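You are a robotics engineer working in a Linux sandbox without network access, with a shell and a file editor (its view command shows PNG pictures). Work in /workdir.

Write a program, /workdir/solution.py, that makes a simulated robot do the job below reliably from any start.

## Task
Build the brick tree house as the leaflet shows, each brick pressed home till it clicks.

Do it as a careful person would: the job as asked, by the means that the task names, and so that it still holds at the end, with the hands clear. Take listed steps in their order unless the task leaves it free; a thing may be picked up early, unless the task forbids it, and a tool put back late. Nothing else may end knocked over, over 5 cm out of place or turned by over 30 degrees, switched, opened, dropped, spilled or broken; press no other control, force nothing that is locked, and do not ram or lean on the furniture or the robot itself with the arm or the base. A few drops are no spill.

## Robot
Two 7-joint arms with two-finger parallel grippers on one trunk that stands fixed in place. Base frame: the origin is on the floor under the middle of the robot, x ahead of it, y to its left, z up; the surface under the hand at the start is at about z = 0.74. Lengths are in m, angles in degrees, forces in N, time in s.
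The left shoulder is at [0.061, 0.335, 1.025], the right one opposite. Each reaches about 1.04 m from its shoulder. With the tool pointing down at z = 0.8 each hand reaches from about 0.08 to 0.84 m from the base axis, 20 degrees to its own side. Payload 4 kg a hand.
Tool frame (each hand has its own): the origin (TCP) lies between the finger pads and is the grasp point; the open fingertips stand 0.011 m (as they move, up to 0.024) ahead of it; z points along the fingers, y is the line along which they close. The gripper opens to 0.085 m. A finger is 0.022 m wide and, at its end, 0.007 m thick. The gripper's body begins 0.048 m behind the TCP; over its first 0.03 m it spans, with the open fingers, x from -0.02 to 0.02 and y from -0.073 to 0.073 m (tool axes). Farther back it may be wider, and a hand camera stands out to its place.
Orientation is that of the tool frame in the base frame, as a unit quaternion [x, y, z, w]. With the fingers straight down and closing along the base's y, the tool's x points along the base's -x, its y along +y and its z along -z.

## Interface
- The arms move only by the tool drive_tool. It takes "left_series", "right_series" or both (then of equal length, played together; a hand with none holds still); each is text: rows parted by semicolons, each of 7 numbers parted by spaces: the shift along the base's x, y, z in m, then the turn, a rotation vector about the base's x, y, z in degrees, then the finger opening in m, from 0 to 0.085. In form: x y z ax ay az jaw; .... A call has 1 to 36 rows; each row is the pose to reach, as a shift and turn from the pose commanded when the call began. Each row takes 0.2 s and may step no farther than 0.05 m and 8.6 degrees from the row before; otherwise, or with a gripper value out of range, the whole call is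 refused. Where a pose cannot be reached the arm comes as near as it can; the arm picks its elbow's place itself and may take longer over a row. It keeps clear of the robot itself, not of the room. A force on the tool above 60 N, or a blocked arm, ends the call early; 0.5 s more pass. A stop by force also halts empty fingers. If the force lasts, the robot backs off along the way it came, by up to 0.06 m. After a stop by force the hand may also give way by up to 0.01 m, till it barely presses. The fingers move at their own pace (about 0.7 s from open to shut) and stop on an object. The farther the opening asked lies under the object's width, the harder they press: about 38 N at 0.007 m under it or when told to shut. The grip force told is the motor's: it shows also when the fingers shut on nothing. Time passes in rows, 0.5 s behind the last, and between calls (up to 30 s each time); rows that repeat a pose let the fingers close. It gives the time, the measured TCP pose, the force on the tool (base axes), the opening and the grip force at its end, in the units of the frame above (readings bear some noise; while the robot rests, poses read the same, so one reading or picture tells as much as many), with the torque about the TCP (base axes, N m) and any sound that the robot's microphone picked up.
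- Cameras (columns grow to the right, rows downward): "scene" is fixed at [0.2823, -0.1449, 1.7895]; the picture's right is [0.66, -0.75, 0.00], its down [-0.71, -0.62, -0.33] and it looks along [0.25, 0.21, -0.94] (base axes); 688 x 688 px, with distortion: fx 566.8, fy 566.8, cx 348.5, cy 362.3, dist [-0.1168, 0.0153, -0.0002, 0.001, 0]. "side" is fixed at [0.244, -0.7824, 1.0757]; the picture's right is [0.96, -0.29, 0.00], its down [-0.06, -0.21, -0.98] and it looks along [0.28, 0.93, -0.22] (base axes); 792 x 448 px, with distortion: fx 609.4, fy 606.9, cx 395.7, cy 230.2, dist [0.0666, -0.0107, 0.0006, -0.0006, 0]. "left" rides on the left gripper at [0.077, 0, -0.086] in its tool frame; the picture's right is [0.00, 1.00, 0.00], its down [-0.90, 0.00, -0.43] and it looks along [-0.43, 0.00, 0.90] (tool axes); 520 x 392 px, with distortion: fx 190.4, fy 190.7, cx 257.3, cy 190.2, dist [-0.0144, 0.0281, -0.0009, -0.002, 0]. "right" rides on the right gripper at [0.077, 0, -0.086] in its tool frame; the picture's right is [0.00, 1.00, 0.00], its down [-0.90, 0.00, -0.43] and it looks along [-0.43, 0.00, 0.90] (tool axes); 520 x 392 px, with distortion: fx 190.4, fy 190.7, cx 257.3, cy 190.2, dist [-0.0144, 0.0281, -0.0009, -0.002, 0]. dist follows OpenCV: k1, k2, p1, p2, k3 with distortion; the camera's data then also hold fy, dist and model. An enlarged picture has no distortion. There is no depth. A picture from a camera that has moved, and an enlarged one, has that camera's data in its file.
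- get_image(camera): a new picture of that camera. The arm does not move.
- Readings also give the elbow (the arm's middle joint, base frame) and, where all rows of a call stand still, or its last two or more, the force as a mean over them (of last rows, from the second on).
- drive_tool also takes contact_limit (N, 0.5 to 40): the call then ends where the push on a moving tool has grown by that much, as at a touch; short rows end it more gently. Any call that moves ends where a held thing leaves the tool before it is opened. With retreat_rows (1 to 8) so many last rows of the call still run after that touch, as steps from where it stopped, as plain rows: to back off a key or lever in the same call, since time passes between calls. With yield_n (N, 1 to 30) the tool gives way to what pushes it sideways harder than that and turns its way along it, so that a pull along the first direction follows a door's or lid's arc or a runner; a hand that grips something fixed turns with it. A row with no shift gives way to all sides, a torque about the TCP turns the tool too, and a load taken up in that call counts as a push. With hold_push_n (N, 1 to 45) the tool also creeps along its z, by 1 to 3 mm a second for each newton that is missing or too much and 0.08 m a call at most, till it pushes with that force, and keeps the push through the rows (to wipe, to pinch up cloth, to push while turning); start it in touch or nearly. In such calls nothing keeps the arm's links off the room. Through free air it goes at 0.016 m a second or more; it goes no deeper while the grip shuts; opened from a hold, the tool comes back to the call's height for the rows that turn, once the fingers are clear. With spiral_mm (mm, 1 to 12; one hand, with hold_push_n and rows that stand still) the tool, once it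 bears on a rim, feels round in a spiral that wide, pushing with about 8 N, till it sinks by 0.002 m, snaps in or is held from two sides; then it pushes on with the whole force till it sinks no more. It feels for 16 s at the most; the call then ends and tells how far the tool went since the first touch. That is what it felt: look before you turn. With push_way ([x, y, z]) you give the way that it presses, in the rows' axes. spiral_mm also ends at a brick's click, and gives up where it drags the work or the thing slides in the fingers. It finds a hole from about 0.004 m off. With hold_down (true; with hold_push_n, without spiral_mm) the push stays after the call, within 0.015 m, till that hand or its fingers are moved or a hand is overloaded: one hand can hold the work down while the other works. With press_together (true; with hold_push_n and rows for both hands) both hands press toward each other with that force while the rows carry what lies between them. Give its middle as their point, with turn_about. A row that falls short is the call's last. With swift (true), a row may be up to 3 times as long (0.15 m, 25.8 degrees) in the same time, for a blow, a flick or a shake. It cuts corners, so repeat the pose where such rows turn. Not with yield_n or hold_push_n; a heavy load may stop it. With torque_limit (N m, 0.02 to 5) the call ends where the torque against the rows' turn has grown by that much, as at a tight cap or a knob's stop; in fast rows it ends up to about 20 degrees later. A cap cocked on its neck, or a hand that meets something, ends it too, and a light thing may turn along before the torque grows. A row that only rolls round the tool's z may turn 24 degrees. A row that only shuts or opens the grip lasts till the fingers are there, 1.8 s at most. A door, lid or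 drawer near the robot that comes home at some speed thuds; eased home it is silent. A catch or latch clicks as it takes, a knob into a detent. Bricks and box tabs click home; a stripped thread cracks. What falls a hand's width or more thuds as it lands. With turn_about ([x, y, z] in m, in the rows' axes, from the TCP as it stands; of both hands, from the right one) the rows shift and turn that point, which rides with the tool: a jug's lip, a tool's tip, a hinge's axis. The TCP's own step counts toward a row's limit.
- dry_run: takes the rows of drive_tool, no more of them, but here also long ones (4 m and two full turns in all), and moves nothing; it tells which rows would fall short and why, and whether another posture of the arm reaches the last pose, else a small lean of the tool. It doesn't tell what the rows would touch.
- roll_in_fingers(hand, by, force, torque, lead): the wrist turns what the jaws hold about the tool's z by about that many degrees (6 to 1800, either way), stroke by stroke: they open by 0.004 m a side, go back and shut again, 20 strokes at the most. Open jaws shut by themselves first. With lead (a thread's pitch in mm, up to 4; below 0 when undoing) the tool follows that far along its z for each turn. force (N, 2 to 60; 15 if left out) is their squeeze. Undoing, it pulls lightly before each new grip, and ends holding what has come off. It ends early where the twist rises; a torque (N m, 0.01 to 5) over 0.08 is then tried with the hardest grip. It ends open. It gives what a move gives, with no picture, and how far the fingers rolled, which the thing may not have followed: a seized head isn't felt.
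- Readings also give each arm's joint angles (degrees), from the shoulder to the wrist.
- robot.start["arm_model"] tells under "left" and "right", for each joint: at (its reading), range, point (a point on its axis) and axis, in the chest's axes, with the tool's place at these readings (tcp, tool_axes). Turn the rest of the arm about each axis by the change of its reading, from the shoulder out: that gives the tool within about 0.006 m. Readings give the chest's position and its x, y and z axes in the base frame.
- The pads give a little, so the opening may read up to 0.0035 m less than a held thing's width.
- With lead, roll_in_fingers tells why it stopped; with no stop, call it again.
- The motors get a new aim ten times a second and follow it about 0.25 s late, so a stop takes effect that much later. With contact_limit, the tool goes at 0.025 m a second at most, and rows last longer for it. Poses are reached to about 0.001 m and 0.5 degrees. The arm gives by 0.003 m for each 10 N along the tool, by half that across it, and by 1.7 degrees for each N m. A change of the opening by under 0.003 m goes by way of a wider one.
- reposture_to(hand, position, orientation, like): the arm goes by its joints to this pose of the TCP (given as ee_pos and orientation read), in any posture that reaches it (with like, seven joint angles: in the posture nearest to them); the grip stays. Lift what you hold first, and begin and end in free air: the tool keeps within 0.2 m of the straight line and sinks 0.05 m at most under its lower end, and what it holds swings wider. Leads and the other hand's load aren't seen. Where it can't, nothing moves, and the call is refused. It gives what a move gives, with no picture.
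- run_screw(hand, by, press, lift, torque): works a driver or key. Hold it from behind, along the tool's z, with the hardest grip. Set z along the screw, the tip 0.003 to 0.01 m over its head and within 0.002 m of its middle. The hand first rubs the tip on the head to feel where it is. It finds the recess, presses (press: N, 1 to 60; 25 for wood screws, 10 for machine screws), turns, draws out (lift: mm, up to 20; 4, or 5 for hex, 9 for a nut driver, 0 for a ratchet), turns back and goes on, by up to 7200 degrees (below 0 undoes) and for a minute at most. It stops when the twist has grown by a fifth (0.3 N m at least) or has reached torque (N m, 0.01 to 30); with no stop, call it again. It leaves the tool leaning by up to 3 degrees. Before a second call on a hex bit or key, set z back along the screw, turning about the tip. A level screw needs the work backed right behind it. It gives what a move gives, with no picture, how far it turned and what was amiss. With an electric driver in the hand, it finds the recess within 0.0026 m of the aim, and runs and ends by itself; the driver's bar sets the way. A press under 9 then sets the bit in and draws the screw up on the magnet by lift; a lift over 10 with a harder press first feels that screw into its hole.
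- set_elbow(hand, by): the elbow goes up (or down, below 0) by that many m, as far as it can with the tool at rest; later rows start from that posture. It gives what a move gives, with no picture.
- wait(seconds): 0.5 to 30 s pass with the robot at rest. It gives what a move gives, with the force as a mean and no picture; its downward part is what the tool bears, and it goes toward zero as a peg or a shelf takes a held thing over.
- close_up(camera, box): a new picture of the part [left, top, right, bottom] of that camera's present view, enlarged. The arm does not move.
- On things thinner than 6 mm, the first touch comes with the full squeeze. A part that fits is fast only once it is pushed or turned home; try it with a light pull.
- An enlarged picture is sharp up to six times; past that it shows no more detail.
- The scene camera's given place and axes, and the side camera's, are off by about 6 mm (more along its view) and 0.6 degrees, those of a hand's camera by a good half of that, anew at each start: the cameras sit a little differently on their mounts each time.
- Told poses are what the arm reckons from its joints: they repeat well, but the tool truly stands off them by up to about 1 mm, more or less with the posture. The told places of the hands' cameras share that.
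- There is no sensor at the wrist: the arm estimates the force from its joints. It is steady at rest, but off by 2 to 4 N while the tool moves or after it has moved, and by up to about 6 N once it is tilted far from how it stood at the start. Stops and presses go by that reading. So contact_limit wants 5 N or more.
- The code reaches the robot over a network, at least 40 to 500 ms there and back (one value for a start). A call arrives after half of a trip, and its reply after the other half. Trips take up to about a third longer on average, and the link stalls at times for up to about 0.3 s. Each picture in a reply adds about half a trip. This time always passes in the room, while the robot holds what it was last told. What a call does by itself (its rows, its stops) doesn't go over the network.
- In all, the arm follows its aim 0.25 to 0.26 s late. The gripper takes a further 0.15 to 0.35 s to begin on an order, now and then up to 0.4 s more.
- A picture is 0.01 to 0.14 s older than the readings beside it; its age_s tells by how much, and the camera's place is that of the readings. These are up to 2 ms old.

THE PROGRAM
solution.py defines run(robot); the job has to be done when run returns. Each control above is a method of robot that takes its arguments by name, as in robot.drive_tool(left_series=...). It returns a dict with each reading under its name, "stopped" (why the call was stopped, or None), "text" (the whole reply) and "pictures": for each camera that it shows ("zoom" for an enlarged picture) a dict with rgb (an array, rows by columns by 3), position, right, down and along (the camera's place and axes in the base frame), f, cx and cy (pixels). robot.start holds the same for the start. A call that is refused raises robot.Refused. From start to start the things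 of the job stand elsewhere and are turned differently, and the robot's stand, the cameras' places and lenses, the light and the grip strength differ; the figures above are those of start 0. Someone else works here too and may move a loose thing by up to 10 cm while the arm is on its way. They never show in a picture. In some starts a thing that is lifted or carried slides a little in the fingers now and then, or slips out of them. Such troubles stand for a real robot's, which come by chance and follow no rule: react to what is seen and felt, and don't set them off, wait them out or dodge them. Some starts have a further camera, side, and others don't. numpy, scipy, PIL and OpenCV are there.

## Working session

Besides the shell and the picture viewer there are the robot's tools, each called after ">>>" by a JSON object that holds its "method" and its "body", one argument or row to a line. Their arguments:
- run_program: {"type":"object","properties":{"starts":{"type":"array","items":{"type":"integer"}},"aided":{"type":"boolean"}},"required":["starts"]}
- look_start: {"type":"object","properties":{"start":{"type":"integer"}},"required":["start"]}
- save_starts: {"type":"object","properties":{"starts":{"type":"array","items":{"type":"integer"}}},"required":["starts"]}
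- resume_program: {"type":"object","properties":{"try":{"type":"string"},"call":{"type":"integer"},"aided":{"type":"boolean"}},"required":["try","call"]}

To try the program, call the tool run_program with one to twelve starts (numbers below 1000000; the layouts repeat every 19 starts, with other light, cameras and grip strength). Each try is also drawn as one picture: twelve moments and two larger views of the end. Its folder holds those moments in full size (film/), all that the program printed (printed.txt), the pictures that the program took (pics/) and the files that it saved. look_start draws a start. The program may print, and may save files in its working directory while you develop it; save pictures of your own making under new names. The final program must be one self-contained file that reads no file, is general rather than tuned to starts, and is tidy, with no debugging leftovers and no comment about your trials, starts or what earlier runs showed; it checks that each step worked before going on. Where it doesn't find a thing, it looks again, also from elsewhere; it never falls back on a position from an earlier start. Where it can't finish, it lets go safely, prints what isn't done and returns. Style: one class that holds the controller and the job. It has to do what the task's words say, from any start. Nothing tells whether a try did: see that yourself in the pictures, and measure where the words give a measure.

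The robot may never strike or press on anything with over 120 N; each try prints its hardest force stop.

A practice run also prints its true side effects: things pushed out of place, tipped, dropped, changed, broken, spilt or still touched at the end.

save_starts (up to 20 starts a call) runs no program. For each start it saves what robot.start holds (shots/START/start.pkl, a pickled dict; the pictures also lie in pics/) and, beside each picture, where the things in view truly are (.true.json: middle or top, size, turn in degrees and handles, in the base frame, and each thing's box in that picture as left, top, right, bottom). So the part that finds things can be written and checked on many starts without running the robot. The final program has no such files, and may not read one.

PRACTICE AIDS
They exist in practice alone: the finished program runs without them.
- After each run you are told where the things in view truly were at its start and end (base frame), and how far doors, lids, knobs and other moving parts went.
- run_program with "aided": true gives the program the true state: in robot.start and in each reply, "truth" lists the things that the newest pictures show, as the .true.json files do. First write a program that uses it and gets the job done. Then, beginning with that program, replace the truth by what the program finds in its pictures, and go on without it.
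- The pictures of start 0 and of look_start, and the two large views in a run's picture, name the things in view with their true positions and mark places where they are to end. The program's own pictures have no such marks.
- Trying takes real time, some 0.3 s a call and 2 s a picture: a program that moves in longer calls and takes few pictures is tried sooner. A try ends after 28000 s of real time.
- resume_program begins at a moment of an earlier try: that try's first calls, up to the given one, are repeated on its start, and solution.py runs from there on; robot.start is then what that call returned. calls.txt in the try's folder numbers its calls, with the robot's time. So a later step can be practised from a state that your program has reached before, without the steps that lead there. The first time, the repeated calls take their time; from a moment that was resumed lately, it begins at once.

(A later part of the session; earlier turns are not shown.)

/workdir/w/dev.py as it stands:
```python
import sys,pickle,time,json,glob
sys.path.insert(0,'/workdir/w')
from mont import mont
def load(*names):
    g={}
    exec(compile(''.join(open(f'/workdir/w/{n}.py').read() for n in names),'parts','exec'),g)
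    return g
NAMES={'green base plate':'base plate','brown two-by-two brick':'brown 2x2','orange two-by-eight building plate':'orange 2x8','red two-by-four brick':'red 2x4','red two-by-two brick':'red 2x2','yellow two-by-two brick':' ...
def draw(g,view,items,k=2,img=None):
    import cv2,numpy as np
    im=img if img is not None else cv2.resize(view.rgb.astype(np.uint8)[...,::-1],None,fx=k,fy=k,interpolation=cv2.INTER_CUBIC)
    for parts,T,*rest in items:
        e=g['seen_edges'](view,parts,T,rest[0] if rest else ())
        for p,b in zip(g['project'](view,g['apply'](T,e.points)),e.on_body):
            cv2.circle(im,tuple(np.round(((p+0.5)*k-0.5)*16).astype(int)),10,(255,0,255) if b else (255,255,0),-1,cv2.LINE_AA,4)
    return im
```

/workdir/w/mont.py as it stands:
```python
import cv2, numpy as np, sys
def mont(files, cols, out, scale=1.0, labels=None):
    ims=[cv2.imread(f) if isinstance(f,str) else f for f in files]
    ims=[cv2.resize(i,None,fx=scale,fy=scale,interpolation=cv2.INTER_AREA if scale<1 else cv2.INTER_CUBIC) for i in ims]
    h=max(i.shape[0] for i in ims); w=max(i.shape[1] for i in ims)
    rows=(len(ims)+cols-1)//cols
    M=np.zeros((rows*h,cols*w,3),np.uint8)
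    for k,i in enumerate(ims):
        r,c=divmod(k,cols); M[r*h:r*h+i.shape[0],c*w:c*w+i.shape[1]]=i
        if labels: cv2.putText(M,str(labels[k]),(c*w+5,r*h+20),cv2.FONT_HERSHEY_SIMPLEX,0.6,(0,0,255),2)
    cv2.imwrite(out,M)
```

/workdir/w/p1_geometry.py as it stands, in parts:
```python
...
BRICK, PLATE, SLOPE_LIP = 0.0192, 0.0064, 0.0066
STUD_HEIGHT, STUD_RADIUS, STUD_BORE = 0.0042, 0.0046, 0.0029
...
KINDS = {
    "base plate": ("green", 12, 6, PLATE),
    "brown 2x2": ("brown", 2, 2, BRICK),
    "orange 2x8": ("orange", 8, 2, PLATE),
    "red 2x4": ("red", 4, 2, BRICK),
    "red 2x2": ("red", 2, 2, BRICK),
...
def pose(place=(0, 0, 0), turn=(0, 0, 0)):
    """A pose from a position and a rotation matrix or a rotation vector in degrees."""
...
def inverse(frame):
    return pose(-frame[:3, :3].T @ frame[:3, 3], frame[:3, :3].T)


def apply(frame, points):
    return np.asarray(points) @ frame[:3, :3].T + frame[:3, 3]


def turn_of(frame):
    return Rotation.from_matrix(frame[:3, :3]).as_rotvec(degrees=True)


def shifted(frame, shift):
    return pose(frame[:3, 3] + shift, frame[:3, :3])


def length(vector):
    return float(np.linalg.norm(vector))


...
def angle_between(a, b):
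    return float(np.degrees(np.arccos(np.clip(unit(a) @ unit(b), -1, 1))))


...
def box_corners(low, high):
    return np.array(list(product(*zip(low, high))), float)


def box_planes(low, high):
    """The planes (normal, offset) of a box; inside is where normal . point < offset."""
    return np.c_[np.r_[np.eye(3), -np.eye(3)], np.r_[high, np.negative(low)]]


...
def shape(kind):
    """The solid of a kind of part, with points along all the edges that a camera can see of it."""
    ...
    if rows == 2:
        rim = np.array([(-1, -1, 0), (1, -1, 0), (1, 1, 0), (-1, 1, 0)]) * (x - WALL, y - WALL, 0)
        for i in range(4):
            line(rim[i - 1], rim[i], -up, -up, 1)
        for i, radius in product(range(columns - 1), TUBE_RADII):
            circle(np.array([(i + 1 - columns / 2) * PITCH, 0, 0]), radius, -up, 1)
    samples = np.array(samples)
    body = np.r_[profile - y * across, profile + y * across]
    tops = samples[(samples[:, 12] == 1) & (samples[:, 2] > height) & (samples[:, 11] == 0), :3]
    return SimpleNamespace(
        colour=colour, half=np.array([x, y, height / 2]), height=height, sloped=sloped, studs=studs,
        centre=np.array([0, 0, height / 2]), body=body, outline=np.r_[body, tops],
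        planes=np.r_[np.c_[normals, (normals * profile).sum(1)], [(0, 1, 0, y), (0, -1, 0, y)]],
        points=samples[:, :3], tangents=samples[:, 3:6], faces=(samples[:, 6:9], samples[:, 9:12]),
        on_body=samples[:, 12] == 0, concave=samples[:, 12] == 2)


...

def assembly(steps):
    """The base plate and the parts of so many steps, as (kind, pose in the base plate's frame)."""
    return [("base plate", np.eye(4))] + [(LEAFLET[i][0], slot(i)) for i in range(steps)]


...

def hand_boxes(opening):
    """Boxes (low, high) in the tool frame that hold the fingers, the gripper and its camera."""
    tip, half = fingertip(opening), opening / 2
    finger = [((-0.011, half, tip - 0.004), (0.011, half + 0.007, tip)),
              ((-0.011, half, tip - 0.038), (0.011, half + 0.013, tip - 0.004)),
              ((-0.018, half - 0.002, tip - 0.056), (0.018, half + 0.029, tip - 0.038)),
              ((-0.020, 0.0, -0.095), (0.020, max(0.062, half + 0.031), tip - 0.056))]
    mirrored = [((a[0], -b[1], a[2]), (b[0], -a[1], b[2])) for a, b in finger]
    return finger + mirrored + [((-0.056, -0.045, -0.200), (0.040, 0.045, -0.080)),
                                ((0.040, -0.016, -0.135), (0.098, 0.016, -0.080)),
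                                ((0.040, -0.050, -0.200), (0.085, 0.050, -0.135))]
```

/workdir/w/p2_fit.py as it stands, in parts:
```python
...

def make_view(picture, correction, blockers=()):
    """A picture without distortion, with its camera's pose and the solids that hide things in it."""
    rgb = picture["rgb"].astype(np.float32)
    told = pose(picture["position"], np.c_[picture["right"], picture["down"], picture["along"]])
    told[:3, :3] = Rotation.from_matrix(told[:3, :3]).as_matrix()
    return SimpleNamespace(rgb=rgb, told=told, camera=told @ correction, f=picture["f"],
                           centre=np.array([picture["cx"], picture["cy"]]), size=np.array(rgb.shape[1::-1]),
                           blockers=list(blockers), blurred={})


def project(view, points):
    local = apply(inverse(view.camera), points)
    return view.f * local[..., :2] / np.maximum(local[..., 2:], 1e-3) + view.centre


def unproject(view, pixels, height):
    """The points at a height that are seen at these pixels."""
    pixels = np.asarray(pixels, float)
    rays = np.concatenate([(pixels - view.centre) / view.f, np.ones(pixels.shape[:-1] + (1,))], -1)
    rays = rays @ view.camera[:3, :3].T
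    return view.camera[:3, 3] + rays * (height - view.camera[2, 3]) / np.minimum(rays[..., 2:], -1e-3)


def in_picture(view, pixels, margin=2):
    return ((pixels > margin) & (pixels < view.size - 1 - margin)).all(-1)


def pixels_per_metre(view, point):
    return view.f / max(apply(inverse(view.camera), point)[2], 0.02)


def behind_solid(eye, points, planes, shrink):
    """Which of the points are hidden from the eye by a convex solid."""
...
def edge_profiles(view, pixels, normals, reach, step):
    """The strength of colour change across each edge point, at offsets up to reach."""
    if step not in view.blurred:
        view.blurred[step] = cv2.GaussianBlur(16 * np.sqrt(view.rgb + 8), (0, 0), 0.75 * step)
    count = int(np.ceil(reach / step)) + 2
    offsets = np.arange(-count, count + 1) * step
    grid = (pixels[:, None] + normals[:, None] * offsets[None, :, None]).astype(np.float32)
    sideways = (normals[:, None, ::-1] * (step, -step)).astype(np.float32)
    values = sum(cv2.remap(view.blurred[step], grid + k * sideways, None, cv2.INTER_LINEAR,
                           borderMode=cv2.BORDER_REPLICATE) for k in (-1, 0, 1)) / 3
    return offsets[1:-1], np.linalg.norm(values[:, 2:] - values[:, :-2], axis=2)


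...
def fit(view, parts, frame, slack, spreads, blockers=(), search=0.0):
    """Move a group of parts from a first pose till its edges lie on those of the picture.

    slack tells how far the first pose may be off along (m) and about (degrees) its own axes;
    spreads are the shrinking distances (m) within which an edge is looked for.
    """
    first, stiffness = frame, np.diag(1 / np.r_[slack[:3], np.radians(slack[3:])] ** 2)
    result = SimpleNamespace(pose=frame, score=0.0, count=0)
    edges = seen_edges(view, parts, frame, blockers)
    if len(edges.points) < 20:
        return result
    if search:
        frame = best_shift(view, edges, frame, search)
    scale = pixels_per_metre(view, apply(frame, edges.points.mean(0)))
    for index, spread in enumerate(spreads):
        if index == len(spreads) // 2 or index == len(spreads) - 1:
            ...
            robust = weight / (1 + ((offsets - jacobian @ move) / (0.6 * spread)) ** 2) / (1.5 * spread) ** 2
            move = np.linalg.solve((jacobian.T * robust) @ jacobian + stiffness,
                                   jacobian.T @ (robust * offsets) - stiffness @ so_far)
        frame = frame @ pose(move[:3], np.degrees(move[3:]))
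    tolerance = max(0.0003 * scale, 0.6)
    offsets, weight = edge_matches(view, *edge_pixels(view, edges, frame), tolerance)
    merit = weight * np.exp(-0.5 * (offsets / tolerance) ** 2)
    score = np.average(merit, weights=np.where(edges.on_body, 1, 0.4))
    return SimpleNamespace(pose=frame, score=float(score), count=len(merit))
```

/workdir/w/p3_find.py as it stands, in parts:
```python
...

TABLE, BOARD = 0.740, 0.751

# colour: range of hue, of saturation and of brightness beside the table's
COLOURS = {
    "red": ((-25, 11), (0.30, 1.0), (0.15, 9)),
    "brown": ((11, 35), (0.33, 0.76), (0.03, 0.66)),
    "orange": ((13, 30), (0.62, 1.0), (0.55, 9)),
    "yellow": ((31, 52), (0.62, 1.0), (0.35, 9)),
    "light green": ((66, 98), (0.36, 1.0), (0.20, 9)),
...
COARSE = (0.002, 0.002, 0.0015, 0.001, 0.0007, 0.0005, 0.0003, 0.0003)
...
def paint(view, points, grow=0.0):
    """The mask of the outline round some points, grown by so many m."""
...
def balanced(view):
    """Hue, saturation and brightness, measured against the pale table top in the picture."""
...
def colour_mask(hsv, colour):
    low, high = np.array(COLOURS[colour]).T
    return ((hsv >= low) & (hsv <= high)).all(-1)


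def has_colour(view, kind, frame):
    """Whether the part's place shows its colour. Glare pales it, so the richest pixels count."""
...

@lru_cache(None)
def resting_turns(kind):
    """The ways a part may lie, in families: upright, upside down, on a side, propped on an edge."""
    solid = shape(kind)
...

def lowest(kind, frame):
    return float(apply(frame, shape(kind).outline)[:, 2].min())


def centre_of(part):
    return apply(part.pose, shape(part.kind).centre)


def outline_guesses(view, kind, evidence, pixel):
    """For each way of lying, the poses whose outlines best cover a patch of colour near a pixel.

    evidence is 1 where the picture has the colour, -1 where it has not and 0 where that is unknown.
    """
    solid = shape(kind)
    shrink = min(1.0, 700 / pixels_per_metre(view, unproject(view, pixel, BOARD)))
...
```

```bash
cd /workdir/w; cat leaf.py; cat > t7.py <<'E'
from dev import *
g=load('p1_geometry','p2_fit','p3_find'); globals().update(g)
def find_board(views, yaws):
    cell = 0.002
    xs, ys = np.arange(0.30, 1.05, cell), np.arange(-0.60, 0.85, cell)
    best = None
    tints = []
    for view in views:
        rgb = cv2.GaussianBlur(view.rgb, (0, 0), 1) + 4
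        tint = np.log(rgb[..., :2].mean(2) / rgb[..., 2])
        pale = (rgb.min(2) > 0.55 * rgb.max(2)) & (rgb.mean(2) > 70) & ~view.hidden
        tints.append(np.where(pale, tint, np.nan).astype(np.float32))
    grid = np.stack([*np.meshgrid(xs, ys, indexing="ij"), np.zeros((len(xs), len(ys)))], -1)
    for yaw in yaws:
        frame = pose((0, 0, BOARD), (0, 0, yaw)); steps = [np.zeros(len(xs)), np.zeros(len(ys))]
        for view, tint in zip(views, tints):
            flat = cv2.remap(tint, project(view, apply(frame, grid)).astype(np.float32), None, cv2.INTER_LINEAR, borderValue=np.nan)
            for axis in (0, 1):
                step = sum(np.roll(flat, -k, axis) - np.roll(flat, k, axis) for k in (1, 2, 3)) / 3
                steps[axis] += np.nansum(np.where(np.abs(step) < 0.25, step.clip(-0.1, 0.1), 0), 1 - axis)
        sides = []
        for step, places in zip(steps, (xs, ys)):
            gain = np.where(places[None] - places[:, None] > 0.2, step[:, None] - step[None], 0)
            low, high = np.unravel_index(gain.argmax(), gain.shape)
            sides.append((gain.max(), places[low], places[high], step[low], step[high]))
        if best is None or sides[0][0] + sides[1][0] > best[0]: best = (sides[0][0] + sides[1][0], yaw, sides)
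    return best
def scene_view(s):
    p=pickle.load(open(f'../shots/{s}/start.pkl','rb'))['pictures']['scene']
    K=np.array([[p['f'],0,p['cx']],[0,p.get('fy',p['f']),p['cy']],[0,0,1]]); K2=K.copy(); K2[1,1]=K[0,0]
    q=dict(p); q['rgb']=cv2.undistort(p['rgb'],K,np.array(p['dist']),None,K2); v=make_view(q,np.eye(4)); v.hidden=np.zeros(v.size[::-1],bool); return v
if __name__=='__main__':
  ims=[]
  for s in range(19):
    v=scene_view(s); t=time.time(); b=find_board([v],np.arange(-8,8.1,0.5)); (_,x0,x1,a,b_),(_,y0,y1,c,d)=b[2]
    print(s,'yaw',b[1],'x %.3f %.3f (%.3f) y %.3f %.3f (%.3f)'%(x0,x1,x1-x0,y0,y1,y1-y0),np.round([a,b_,c,d],1),'%.1fs'%(time.time()-t))
    im=v.rgb.astype(np.uint8)[...,::-1].copy(); P=project(v,apply(pose((0,0,BOARD),(0,0,b[1])),[(x0,y0,0),(x1,y0,0),(x1,y1,0),(x0,y1,0)]))
    cv2.polylines(im,[P.round().astype(np.int32)],True,(255,0,0),1); ims.append(im)
  mont(ims[:12],4,'m1.png',0.65)
  from t5 import mk
  for f in sorted(glob.glob('../runs/006_start*')):
    d=pickle.load(open(f+'/log.pkl','rb')); V=[mk(e) for e in d['log'] if e['tag']=='survey']; t=time.time()
    b=find_board(V,np.arange(-8,8.1,0.5)); (_,x0,x1,a,b_),(_,y0,y1,c,d)=b[2]
    print(f,'yaw',b[1],'x %.3f %.3f (%.3f) y %.3f %.3f (%.3f)'%(x0,x1,x1-x0,y0,y1,y1-y0),np.round([a,b_,c,d],1),'%.1fs'%(time.time()-t))
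E
python3 t7.py
```

```text
import cv2, numpy as np, json, sys
sys.path.insert(0,'w')
from mont import *
def cam(n):
    j=json.load(open(f'runs/002_start0/pics/{n}.json')); return np.array([[j['f'],0,j['cx']],[0,j['f'],j['cy']],[0,0,1]]), cv2.imread(f'runs/002_start0/pics/{n}.png')
K1,I1=cam('001_zoom')
src=np.float32([[153,32],[628,335],[417,670],[40,415]])
# corners of frames: use from-above panel for local rectification
K5,I5=cam('005_zoom')
p=np.float32([[1073-792,1039-688],[1289-792,1192-688],[1227-792,1297-688],[1016-792,1144-688]])
H=cv2.getPerspectiveTransform(p,np.float32([[60,60],[60+12*60,60],[60+12*60,420],[60,420]]))
A=cv2.warpPerspective(I5,H,(840,480),flags=cv2.INTER_CUBIC)
A=np.clip((A/255.)**0.6*255,0,255).astype(np.uint8)
for i in range(12): cv2.putText(A,str(i),(80+60*i,50),0,0.6,(0,0,255),2)
for i in range(6): cv2.putText(A,str(i),(30,95+60*i),0,0.6,(0,0,255),2)
# whole leaflet
T=np.array([[1/60*0.0062,0,0],[0,1/60*0.0062,0],[0,0,1]])
H2=np.array([[.33,0,1130],[0,.33,900],[0,0,1]])@H
W=np.zeros((1100,1500,3),np.uint8)
for n in ['001_zoom','002_zoom','003_zoom','004_zoom','005_zoom']:
    K,I=cam(n); Hn=H2@K5@np.linalg.inv(K)
    w=cv2.warpPerspective(I,Hn,(1500,1100),flags=cv2.INTER_CUBIC); m=cv2.warpPerspective(np.ones(I.shape[:2],np.uint8),Hn,(1500,1100),flags=cv2.INTER_NEAREST)
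    m=cv2.erode(m,np.ones((5,5)))>0
    W[m]=w[m]
cv2.imwrite('w/m1.png',A); cv2.imwrite('w/m2.png',W)
0 yaw 0.5 x 0.470 0.820 (0.350) y -0.330 0.472 (0.802) [ 21.7 -14.7   3.2  -5.1] 0.5s
1 yaw -6.0 x 0.472 1.048 (0.576) y 0.278 0.694 (0.416) [ 12.2 -31.5   3.5  -6.9] 0.5s
2 yaw -0.5 x 0.478 0.828 (0.350) y -0.292 0.624 (0.916) [ 14.2 -19.2   8.   -4.6] 0.5s
3 yaw 0.5 x 0.490 0.848 (0.358) y -0.250 0.656 (0.906) [ 17.5 -24.6   8.5  -5.6] 0.5s
4 yaw 0.0 x 0.480 1.048 (0.568) y -0.202 0.702 (0.904) [ 22.1 -21.5   7.3  -5.9] 0.5s
5 yaw 1.5 x 0.300 0.818 (0.518) y -0.200 0.702 (0.902) [ 22.7 -23.8  10.2  -3.7] 0.5s
6 yaw 0.5 x 0.478 0.838 (0.360) y -0.262 0.648 (0.910) [ 15.2 -21.2   6.   -4.9] 0.5s
7 yaw 0.0 x 0.482 0.832 (0.350) y -0.298 0.610 (0.908) [ 15.9 -19.4   7.9  -5.1] 0.5s
8 yaw -8.0 x 0.824 1.046 (0.222) y 0.296 0.708 (0.412) [  6.9 -32.3   3.7  -5.1] 0.5s
9 yaw -3.5 x 0.490 1.048 (0.558) y -0.294 0.504 (0.798) [  5.1 -26.6   4.5  -3.9] 0.5s
10 yaw 0.5 x 0.500 0.858 (0.358) y -0.300 0.600 (0.900) [ 20.9 -18.1   7.2  -6.3] 0.5s
11 yaw 0.0 x 0.488 0.836 (0.348) y -0.390 0.500 (0.890) [ 18.8 -23.1   7.7  -5.3] 0.5s
12 yaw 0.0 x 0.480 1.048 (0.568) y -0.306 0.716 (1.022) [ 12.8 -21.3   8.4  -5.4] 0.5s
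13 yaw 1.0 x 0.492 0.844 (0.352) y -0.010 0.656 (0.666) [ 12.5 -20.4   3.8  -4.5] 0.4s
14 yaw 0.0 x 0.494 0.846 (0.352) y -0.302 0.594 (0.896) [  7.9 -21.4   7.   -4.1] 0.5s
15 yaw 0.5 x 0.494 0.850 (0.356) y -0.416 0.488 (0.904) [ 14.3 -24.6   5.6  -7.3] 0.4s
16 yaw -0.5 x 0.490 0.840 (0.350) y -0.234 0.664 (0.898) [ 11.1 -22.1   8.9  -6.3] 0.5s
17 yaw 0.5 x 0.476 1.046 (0.570) y -0.418 0.474 (0.892) [ 17.3 -55.2   7.1  -4.4] 0.5s
18 yaw -1.0 x 0.496 0.850 (0.354) y -0.278 0.634 (0.912) [ 22.  -22.9   8.1  -4.7] 0.5s
../runs/006_start12 yaw 0.0 x 0.486 0.840 (0.354) y -0.298 0.600 (0.898) [ 28.9 -18.7  14.2  -7.3] 3.2s
../runs/006_start20 yaw -0.5 x 0.486 0.832 (0.346) y -0.292 0.622 (0.914) [ 27.9 -16.3  11.4  -8.2] 2.7s
../runs/006_start25 yaw 0.0 x 0.486 0.836 (0.350) y -0.252 0.648 (0.900) [ 26.6 -29.3  17.   -4.7] 2.7s
../runs/006_start3 yaw 0.5 x 0.488 0.836 (0.348) y -0.258 0.666 (0.924) [ 30.  -22.9  15.9  -6.1] 2.7s
../runs/006_start8 yaw 0.0 x 0.486 0.832 (0.346) y -0.306 0.618 (0.924) [ 31.3 -26.7  12.3  -8.6] 3.1s
../runs/006_start9 yaw 0.0 x 0.486 0.834 (0.348) y -0.346 0.550 (0.896) [ 24.2 -32.   11.5 -12. ] 2.8s
```

```bash
cd /workdir/w; python3 - <<'E'
import json,numpy as np
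j=json.load(open('../runs/002_start0/pics/001_zoom.json')); A=np.array([j['right'],j['down'],j['along']]); o=np.array(j['position'])
ray=lambda p: np.r_[(np.array(p)-[j['cx'],j['cy']])/j['f'],1]@A
TL,TR,BR,BL=[ray(p) for p in [[153,32],[628,335],[417,670],[40,415]]]
br,bl=[o+r*(0.742-o[2])/r[2] for r in (BR,BL)]; u=(bl-br)/np.linalg.norm(bl-br)
tl=o+TL*((bl-o)@u)/(TL@u); print(br,bl,tl,np.linalg.norm(bl-br),np.linalg.norm(tl-bl),np.degrees(np.arctan2(tl[0]-bl[0],tl[2]-bl[2])))
E
python3 - <<'E'
import sys; sys.path.insert(0,'/workdir/w')
import cv2; from mont import mont
mont([cv2.imread(f'/workdir/shots/{s}/pics/000_scene.png') if True else 0 for s in (1,3,5,7,9,11,12,17)],4,'/workdir/w/m1.png',0.7)
E
ls /workdir/shots/1/pics
```

```text
[0.8472079 0.0397221 0.742    ] [0.82974337 0.4330141  0.742     ] [0.98032063 0.43970064 1.01434056] 0.3936795715655071 0.3112677303687375 28.93823309765977
000_left.json
000_left.png
000_left.true.json
000_right.json
000_right.png
000_right.true.json
000_scene.json
000_scene.png
000_scene.true.json
000_side.json
000_side.png
000_side.true.json
```

View /workdir/w/m1.png

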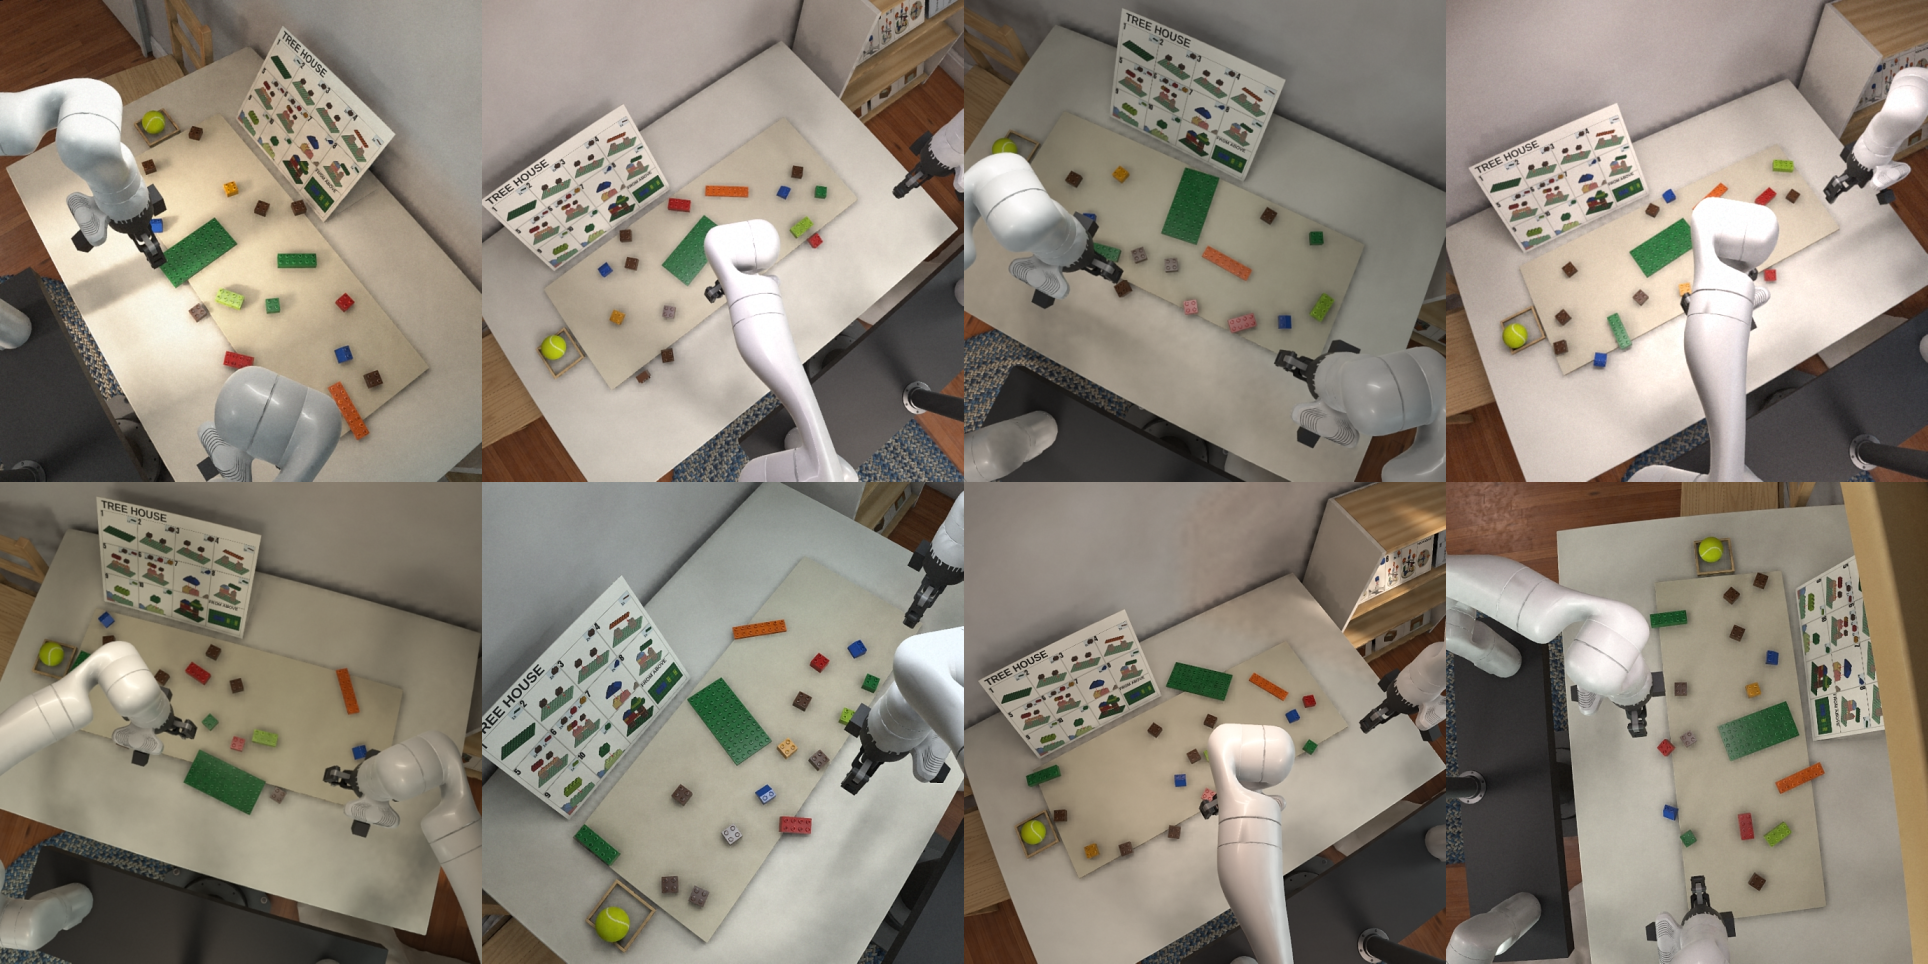

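```bash
cd /workdir/w; cp p2_fit.py old_p2.py; cp p3_find.py old_p3.py; cp p4_arm.py old_p4.py
python3 - <<'E'
import re
s=open('p1_geometry.py').read()
s=s.replace('''    tops = samples[(samples[:, 12] == 1) & (samples[:, 2] > height) & (samples[:, 11] == 0), :3]
''','''    tops = samples[(samples[:, 12] == 1) & (samples[:, 2] > height) & (samples[:, 11] == 0), :3]
    box = np.array([(-x, -y, 0), (x, y, height + STUD_HEIGHT)])
    grid = np.array(list(product(*(np.linspace(a, b, 2 + int((b - a) / 0.006)) for a, b in box.T))))
''').replace('''        centre=np.array([0, 0, height / 2]), body=body, outline=np.r_[body, tops],
''','''        centre=np.array([0, 0, height / 2]), body=body, outline=np.r_[body, tops],
        period=360 if sloped else 90 if columns == rows else 180,
        box=box, skin=grid[np.isclose(grid[:, None], box).any((1, 2))],
''')
s=s.replace('''def assembly(steps):''','''def lowest(kind, frame):
    return float(apply(frame, shape(kind).outline)[:, 2].min())


def centre_of(part):
    return apply(part.pose, shape(part.kind).centre)


def skin_of(parts):
    """Points all over the boxes round some parts."""
    return np.concatenate([np.zeros((0, 3))] + [apply(part.pose, shape(part.kind).skin) for part in parts])


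def assembly(steps):''')
s=s.replace('''    return finger + mirrored + [((-0.056, -0.045, -0.200), (0.040, 0.045, -0.080)),
                                ((0.040, -0.016, -0.135), (0.098, 0.016, -0.080)),
                                ((0.040, -0.050, -0.200), (0.085, 0.050, -0.135))]''','''    return np.array(finger + mirrored + [((-0.056, -0.045, -0.330), (0.040, 0.045, -0.080)),
                                         ((0.040, -0.016, -0.135), (0.098, 0.016, -0.080)),
                                         ((0.040, -0.050, -0.330), (0.085, 0.050, -0.135))])''')
s=s.replace('''def hand_boxes(opening):
    """Boxes (low, high) in the tool frame that hold the fingers, the gripper and its camera."""''','''@lru_cache(None)
def hand_boxes(opening):
    """Boxes (low, high) in the tool frame: eight hold the fingers, three the wrist and its camera."""''')
open('p1_geometry.py','w').write(s)

s=open('p2_fit.py').read()
a=s.index('def make_view'); b=s.index('def project')
s=s[:a]+'''def camera_of(picture):
    axes = np.c_[picture["right"], picture["down"], picture["along"]]
    return pose(picture["position"], Rotation.from_matrix(axes).as_matrix())


def make_view(picture, offset, tool, opening):
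    """A hand camera's enlarged picture, with the camera's pose and the fingers that hide part of it."""
    rgb, fingers = picture["rgb"].astype(np.float32), hand_boxes(opening)[:8]
    view = SimpleNamespace(rgb=rgb, camera=camera_of(picture) @ pose(offset), f=picture["f"], blurred={},
                           centre=np.array([picture["cx"], picture["cy"]]), size=np.array(rgb.shape[1::-1]),
                           blockers=[(box_planes(*box), tool, -0.002) for box in fingers])
    view.hidden = np.any([paint(view, apply(tool, box_corners(*box)), 0.004) for box in fingers], 0)
    view.hsv = balanced(view)
    return view


'''+s[b:]
s=s.replace('''        view.blurred[step] = cv2.GaussianBlur(16 * np.sqrt(view.rgb + 8), (0, 0), 0.75 * step)''','''        view.blurred[step] = cv2.GaussianBlur(view.rgb + 8, (0, 0), 0.75 * step)''')
s=s.replace('''    return offsets[1:-1], np.linalg.norm(values[:, 2:] - values[:, :-2], axis=2)''','''    values *= 8 / np.sqrt(values.mean(1, keepdims=True))
    return offsets[1:-1], np.linalg.norm(values[:, 2:] - values[:, :-2], axis=2)''')
s=s.replace('result = SimpleNamespace(pose=frame, score=0.0, count=0)','result = SimpleNamespace(pose=frame, score=0.0, rim=0.0, count=0)')
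s=s.replace('return SimpleNamespace(pose=frame, score=float(score), count=len(merit))','''rim = merit[edges.on_body].sum() / max(edges.on_body.sum(), 1)
    return SimpleNamespace(pose=frame, score=float(score), rim=float(rim), count=len(merit))''')
open('p2_fit.py','w').write(s)

s=open('p3_find.py').read()
a=s.index('@lru_cache(None)\ndef resting_turns')
s=s[:a]+'''def find_board(views):
    """The pose of the building board, which is a little yellower than the table round it."""
    cell = 0.002
    axes = np.arange(0.30, 1.05, cell), np.arange(-0.65, 0.90, cell)
    grid = np.stack(np.meshgrid(*axes, [BOARD], indexing="ij"), -1)[:, :, 0]
    steps = np.zeros((2,) + grid.shape[:2], np.float32)
    for view in views:
        rgb = cv2.GaussianBlur(view.rgb, (0, 0), 1) + 4
        pale = (rgb.min(2) > 0.55 * rgb.max(2)) & (rgb.mean(2) > 70) & ~view.hidden
        tint = np.where(pale, np.log(rgb[..., :2].mean(2) / rgb[..., 2]), np.nan).astype(np.float32)
        tint = cv2.remap(tint, project(view, grid).astype(np.float32), None, cv2.INTER_LINEAR, borderValue=np.nan)
        for axis in (0, 1):
            step = sum(np.roll(tint, -k, axis) - np.roll(tint, k, axis) for k in (1, 2, 3)) / 3
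            steps[axis] += np.where(np.abs(step) < 0.25, step.clip(-0.1, 0.1), 0)
    found = []
    for yaw in np.arange(-12, 12.1, 0.5):
        turn = pose((0, 0, BOARD), (0, 0, yaw))
        cells = (apply(turn, grid)[..., :2] - grid[0, 0, :2]) / cell
        middle, strength = np.zeros(3), 0.0
        for axis, half in enumerate(np.round(BOARD_HALF / cell).astype(int)):
            step = cv2.remap(steps[axis], cells[..., ::-1].astype(np.float32), None, cv2.INTER_LINEAR).sum(1 - axis)
            gain = 2 * step[:-2 * half] - step[2 * half:]
            middle[axis], strength = axes[axis][gain.argmax()] + BOARD_HALF[axis], strength + gain.max()
        found.append((strength, turn @ pose(middle)))
    return max(found, key=lambda entry: entry[0])


@lru_cache(None)
def resting_turns(kind):
    """The ways a part may lie, in families: upright, upside down, on a side or end, propped on an edge."""
    solid = shape(kind)
    step = min(11.25, 0.25 / solid.half[0])

    def spun(tip, span, coarser=1.0):
        return [pose(turn=(0, 0, yaw)) @ pose(turn=tip) for yaw in np.arange(0, span, step * coarser)]

    families = [spun((0, 0, 0), solid.period)]
    if kind == "base plate":
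        return families
    families.append(spun((0, 142 if solid.sloped else 180, 0), solid.period))
    if solid.height == BRICK:
        tips = [(90, 0, 0)] + [(0, -90, 0)] * (solid.period != 90) + [(-90, 0, 0)] * solid.sloped
        families += [spun(tip, 360) for tip in tips]
    lean = min(22, 0.55 / solid.half[0])
    families.append([pose(turn=lean * np.array([np.cos(way), np.sin(way), 0])) @ turn
                     for way in np.radians(np.arange(0, 360, 45)) for turn in spun((0, 0, 0), solid.period, 1.4)])
    return families


def outline_guesses(view, kind, evidence, pixel):
    """For each way of lying, the poses whose outlines best cover a patch of colour near a pixel.

    evidence is 1 where the picture has the colour, -1 where it has not and 0 where that is unknown.
    """
    solid = shape(kind)
    shrink = min(1.0, 700 / pixels_per_metre(view, unproject(view, pixel, BOARD)))
    border = round(2.4 * solid.half[0] * 700) + 12
    small = cv2.resize(evidence, None, fx=shrink, fy=shrink, interpolation=cv2.INTER_AREA)
    small = cv2.copyMakeBorder(small, *[2 * border] * 4, cv2.BORDER_CONSTANT, value=0)
    middle = np.round(pixel * shrink).astype(int) + 2 * border
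    window = small[middle[1] - border:middle[1] + border + 1, middle[0] - border:middle[0] + border + 1]
    guesses = []
    for family in resting_turns(kind):
        ranked = []
        for turn in family:
            points = apply(turn, solid.outline - solid.centre)
            height = BOARD - 0.003 - points[:, 2].min()
            outline = (project(view, points + unproject(view, pixel, height)) - pixel) * shrink
            half = min(int(np.abs(outline).max()) + 5, border)
            inside, around = np.zeros((2, 2 * half + 1, 2 * half + 1), np.uint8)
            hull = cv2.convexHull(((outline + half) * 16).astype(np.int32))
            cv2.polylines(around, [hull], True, 1, 7, shift=4)
            cv2.fillConvexPoly(inside, hull, 1, shift=4)
            template = np.where(inside, 1, -1.0 * around).astype(np.float32)
            _, value, _, at = cv2.minMaxLoc(cv2.matchTemplate(window, template, cv2.TM_CCORR))
            spot = (middle - border + at + half + 0.5 - 2 * border) / shrink - 0.5
            ranked.append((value / np.abs(template).sum(),
                           shifted(turn, unproject(view, spot, height) - apply(turn, solid.centre))))
        ranked.sort(key=lambda entry: -entry[0])
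        guesses += ranked[:2 + len(family) // 15]
    return [(value, kind, frame) for value, frame in guesses]


def solids_of(parts):
    return [(shape(part.kind).planes, part.pose, 0.0003) for part in parts]


def share_seen(view, kind, frame, blockers):
    """How much of a part's upper outline lies open to the camera."""
    points = apply(frame, shape(kind).outline)
    points = points[points[:, 2] >= min(points[:, 2].min() + 0.003, points[:, 2].max())]
    seen = in_picture(view, project(view, points))
    seen[seen] = ~view.hidden[tuple(project(view, points[seen]).astype(int).T[::-1])]
    for planes, place, shrink in blockers:
        seen &= ~behind_solid(apply(inverse(place), view.camera[:3, 3]), apply(inverse(place), points), planes, shrink)
    return float(seen.mean())


def sighting(view, kind, frame, blockers, search=0.003):
    """Fit a loose part from a rough pose. Its merit is 0 where it can't be that part."""
    solid = shape(kind)
    found = fit(view, [(kind, np.eye(4))], frame, (0.008, 0.008, 0.008, 6, 6, 8), COARSE, blockers, search)
    outline = apply(found.pose, solid.outline)
    inside = paint(view, outline)
    around = paint(view, outline, 0.005) & ~inside
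    spill = colour_mask(view.hsv[around], solid.colour).sum() / max(around.sum(), 1)
    possible = TABLE - 0.014 < outline[:, 2].min() < BOARD + 0.16 and has_colour(view, kind, found.pose)
    usual = 1.0 if found.pose[2, 2] > 0.8 else 0.93
    return SimpleNamespace(kind=kind, pose=found.pose, merit=found.score * (1 - 0.7 * spill) * possible * usual,
                           seen=share_seen(view, kind, found.pose, blockers), mask=inside)


def recognise(view, known, colours=tuple(COLOURS)):
    """The loose parts in a picture other than the known ones, and (size, place) of all patches of colour."""
    found, patches = [], []
    masks = {colour: colour_mask(view.hsv, colour) & ~view.hidden for colour in COLOURS}
    covered = view.hidden.copy()
    for part in known:
        area = paint(view, apply(part.pose, shape(part.kind).outline), 0.003)
        covered |= area & masks["green"] if part.kind == "base plate" else area
    for colour in colours:
        others = np.any([mask for name, mask in masks.items() if name != colour], 0)
        tried = np.zeros_like(covered)
        while True:
            mask = cv2.morphologyEx((masks[colour] & ~covered).astype(np.uint8), cv2.MORPH_OPEN, np.ones((2, 2)))
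            mask = cv2.morphologyEx(mask, cv2.MORPH_CLOSE, np.ones((7, 7)))
            _, labels, stats, middles = cv2.connectedComponentsWithStats(mask & ~tried)
            if len(stats) < 2 or stats[1:, cv2.CC_STAT_AREA].max() < 100:
                break
            largest = 1 + stats[1:, cv2.CC_STAT_AREA].argmax()
            patch, place = labels == largest, unproject(view, middles[largest], BOARD)
            area = patch.sum() / pixels_per_metre(view, place) ** 2
            patches.append((area, place))
            evidence = np.where(mask, 1, np.where(covered | others, 0, -1)).astype(np.float32)
            guesses = [guess for kind in KINDS if KINDS[kind][0] == colour
                       and 0.15 < area / (4 * shape(kind).half[:2].prod()) < 6
                       and length(place - view.camera[:3, 3]) < 0.8
                       for guess in outline_guesses(view, kind, evidence, middles[largest])]
            least = max([0.25] + [value - 0.2 for value, _, _ in guesses])
            parts = [sighting(view, kind, frame, solids_of(known + found))
                     for value, kind, frame in guesses if value > least]
            parts = [part for part in parts if part.merit > 0.3 and (part.mask & patch & ~covered).sum() > 80]
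            if parts:
                found.append(max(parts, key=lambda part: part.merit))
                covered |= cv2.dilate(found[-1].mask.astype(np.uint8), np.ones((5, 5))) > 0
            else:
                tried |= patch
    return found, patches


def over(point, part, margin):
    """Whether a point stands within a margin of a part, as seen from above."""
    return bool(np.linalg.norm((skin_of([part]) - point)[:, :2], axis=1).min() < margin)


def same_place(a, b):
    return (abs(lowest(a.kind, a.pose) - lowest(b.kind, b.pose)) < 0.018
            and (over(centre_of(a), b, 0.008) or over(centre_of(b), a, 0.008)))
'''
s=s.replace('TABLE, BOARD = 0.740, 0.751\n','TABLE, BOARD = 0.740, 0.751\nBOARD_HALF = np.array([0.175, 0.450])\n')
open('p3_find.py','w').write(s)
E
cat > t5.py <<'E'
from dev import *
g=load('p1_geometry','p2_fit','p3_find'); globals().update(g)
np.set_printoptions(precision=2,suppress=True,linewidth=200)
def mk(e): return make_view(e['pic'],e.get('offset',(0,0,0)),e['tool'],e['jaw'])
def judge(p,truth):
    so=shape(p.kind); c=apply(p.pose,(0,0,(so.height+STUD_HEIGHT)/2)); t=min(truth,key=lambda t:length(c-t['centre']))
    tilt=angle_between(p.pose[:3,2],(0,0,1)); yaw=np.degrees(np.arctan2(p.pose[1,0],p.pose[0,0]))
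    per=so.period
    dy=(yaw-t['yaw']+per/2)%per-per/2
    ok=NAMES[t['name']]==p.kind and length(c-t['centre'])<0.016 and abs(tilt-t['tilt'])<7 and (abs(dy)<6 or t['tilt']>60)
    return ok,t,c,tilt,dy
if __name__=='__main__':
  G=[];ims=[];t0=time.time();n=0
  for f in sys.argv[1:]:
    d=pickle.load(open(f+'/log.pkl','rb')); s=f.split('start')[-1]
    st,B=find_board([mk(e) for e in d['log'] if e['tag']=='survey']); print(s,'board',round(st),B[:3,3]*1000,turn_of(B))
    for i,e in enumerate(d['log']):
        if e['tag']=='pads': continue
        v=mk(e); P,_=recognise(v,[]); n+=1; hit=[];bad=False
        for p in P:
            ok,t,c,tilt,dy=judge(p,d['truth'])
            if ok: G.append((p.merit,p.seen)); hit.append(t)
            elif p.seen>0.9 and p.merit>0.45 and c[0]<0.86: bad=True; hit.append(t); print(s,i,e['tag'],'WRONG',p.kind,'merit %.2f low %.3f tilt %.0f dy %.0f'%(p.merit,lowest(p.kind,p.pose),tilt,dy),NAMES[t['name']],t['tilt'],'%.3f'%length(c-t['centre']))
        for t in d['truth']:
            px=project(v,apply(pose(t['centre'],(0,0,t['yaw'])),box_corners(-np.array(t['size'])/2,np.array(t['size'])/2)))
            if t not in hit and in_picture(v,px).all() and not v.hidden[tuple(px.astype(int).T[::-1])].any(): print(s,i,e['tag'],'MISSED',NAMES[t['name']],t['centre'],t['tilt']); bad=True
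        if bad:
            im=draw(g,v,[([(p.kind,np.eye(4))],p.pose) for p in P],k=1); cv2.putText(im,f'{s} {i}',(5,20),0,0.7,(0,0,255),2); ims.append(im)
  G=np.array(G); print(len(G),'good; merit pct',np.percentile(G[G[:,1]>0.9,0],[0,2,10,50,90]),'s/pic',(time.time()-t0)/n)
  if ims: mont(ims[:12],4,'m1.png',0.9)
E
time python3 t5.py ../runs/006_start* 2>&1 | tail -50
```

```text
12 board 106 [661. 150. 751.] [0. 0. 0.]
12 2 survey WRONG orange 2x8 merit 0.64 low 0.740 tilt 15 dy 1 orange 2x8 0 0.005
12 5 survey MISSED base plate [0.843, 0.024, 0.755] 6
12 7 survey WRONG green 2x2 merit 0.47 low 0.749 tilt 1 dy 0 green 2x6 0 0.033
20 board 95 [662.34 150.23 751.  ] [ 0.   0.  -0.5]
20 2 survey WRONG orange 2x8 merit 0.62 low 0.740 tilt 12 dy 0 orange 2x8 0 0.008
20 14 close MISSED brown 2x2 [0.829, 0.206, 0.763] 0
20 15 close WRONG green 2x6 merit 0.47 low 0.739 tilt 1 dy -90 base plate 0 0.082
25 board 118 [661. 198. 751.] [0. 0. 0.]
25 6 survey MISSED brown 2x2 [0.563, 0.409, 0.763] 0
25 15 close MISSED brown 2x2 [0.476, 0.461, 0.76] 24
3 board 115 [661.3  197.78 751.  ] [0.  0.  0.5]
3 5 survey WRONG green 2x6 merit 0.59 low 0.740 tilt 0 dy -90 base plate 0 0.082
3 6 survey MISSED brown 2x2 [0.559, 0.397, 0.763] 0
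3 13 close MISSED brown 2x2 [0.559, 0.397, 0.763] 0
8 board 115 [661. 144. 751.] [0. 0. 0.]
8 8 survey WRONG brown 2x2 merit 0.54 low 0.732 tilt 14 dy 5 brown 2x2 21 0.011
8 8 survey MISSED yellow 2x2 [0.472, 0.25, 0.759] 21
8 9 survey WRONG green 2x6 merit 0.47 low 0.732 tilt 1 dy -90 base plate 0 0.082
8 15 close MISSED brown 2x2 [0.472, 0.34, 0.759] 21
9 board 110 [661. 102. 751.] [0. 0. 0.]
9 2 survey WRONG blue slope merit 0.75 low 0.745 tilt 9 dy 1 blue slope 0 0.004
9 4 survey WRONG red 2x2 merit 0.63 low 0.740 tilt 17 dy 1 red 2x2 0 0.006
9 5 survey WRONG red 2x2 merit 0.63 low 0.741 tilt 17 dy 2 red 2x2 0 0.005
9 9 survey WRONG green 2x2 merit 0.51 low 0.746 tilt 1 dy 0 green 2x6 0 0.035
241 good; merit pct [0.43 0.53 0.65 0.75 0.82] s/pic 2.0602070536724355
real	2m57.788s
user	2m57.825s
sys	0m0.954s
```

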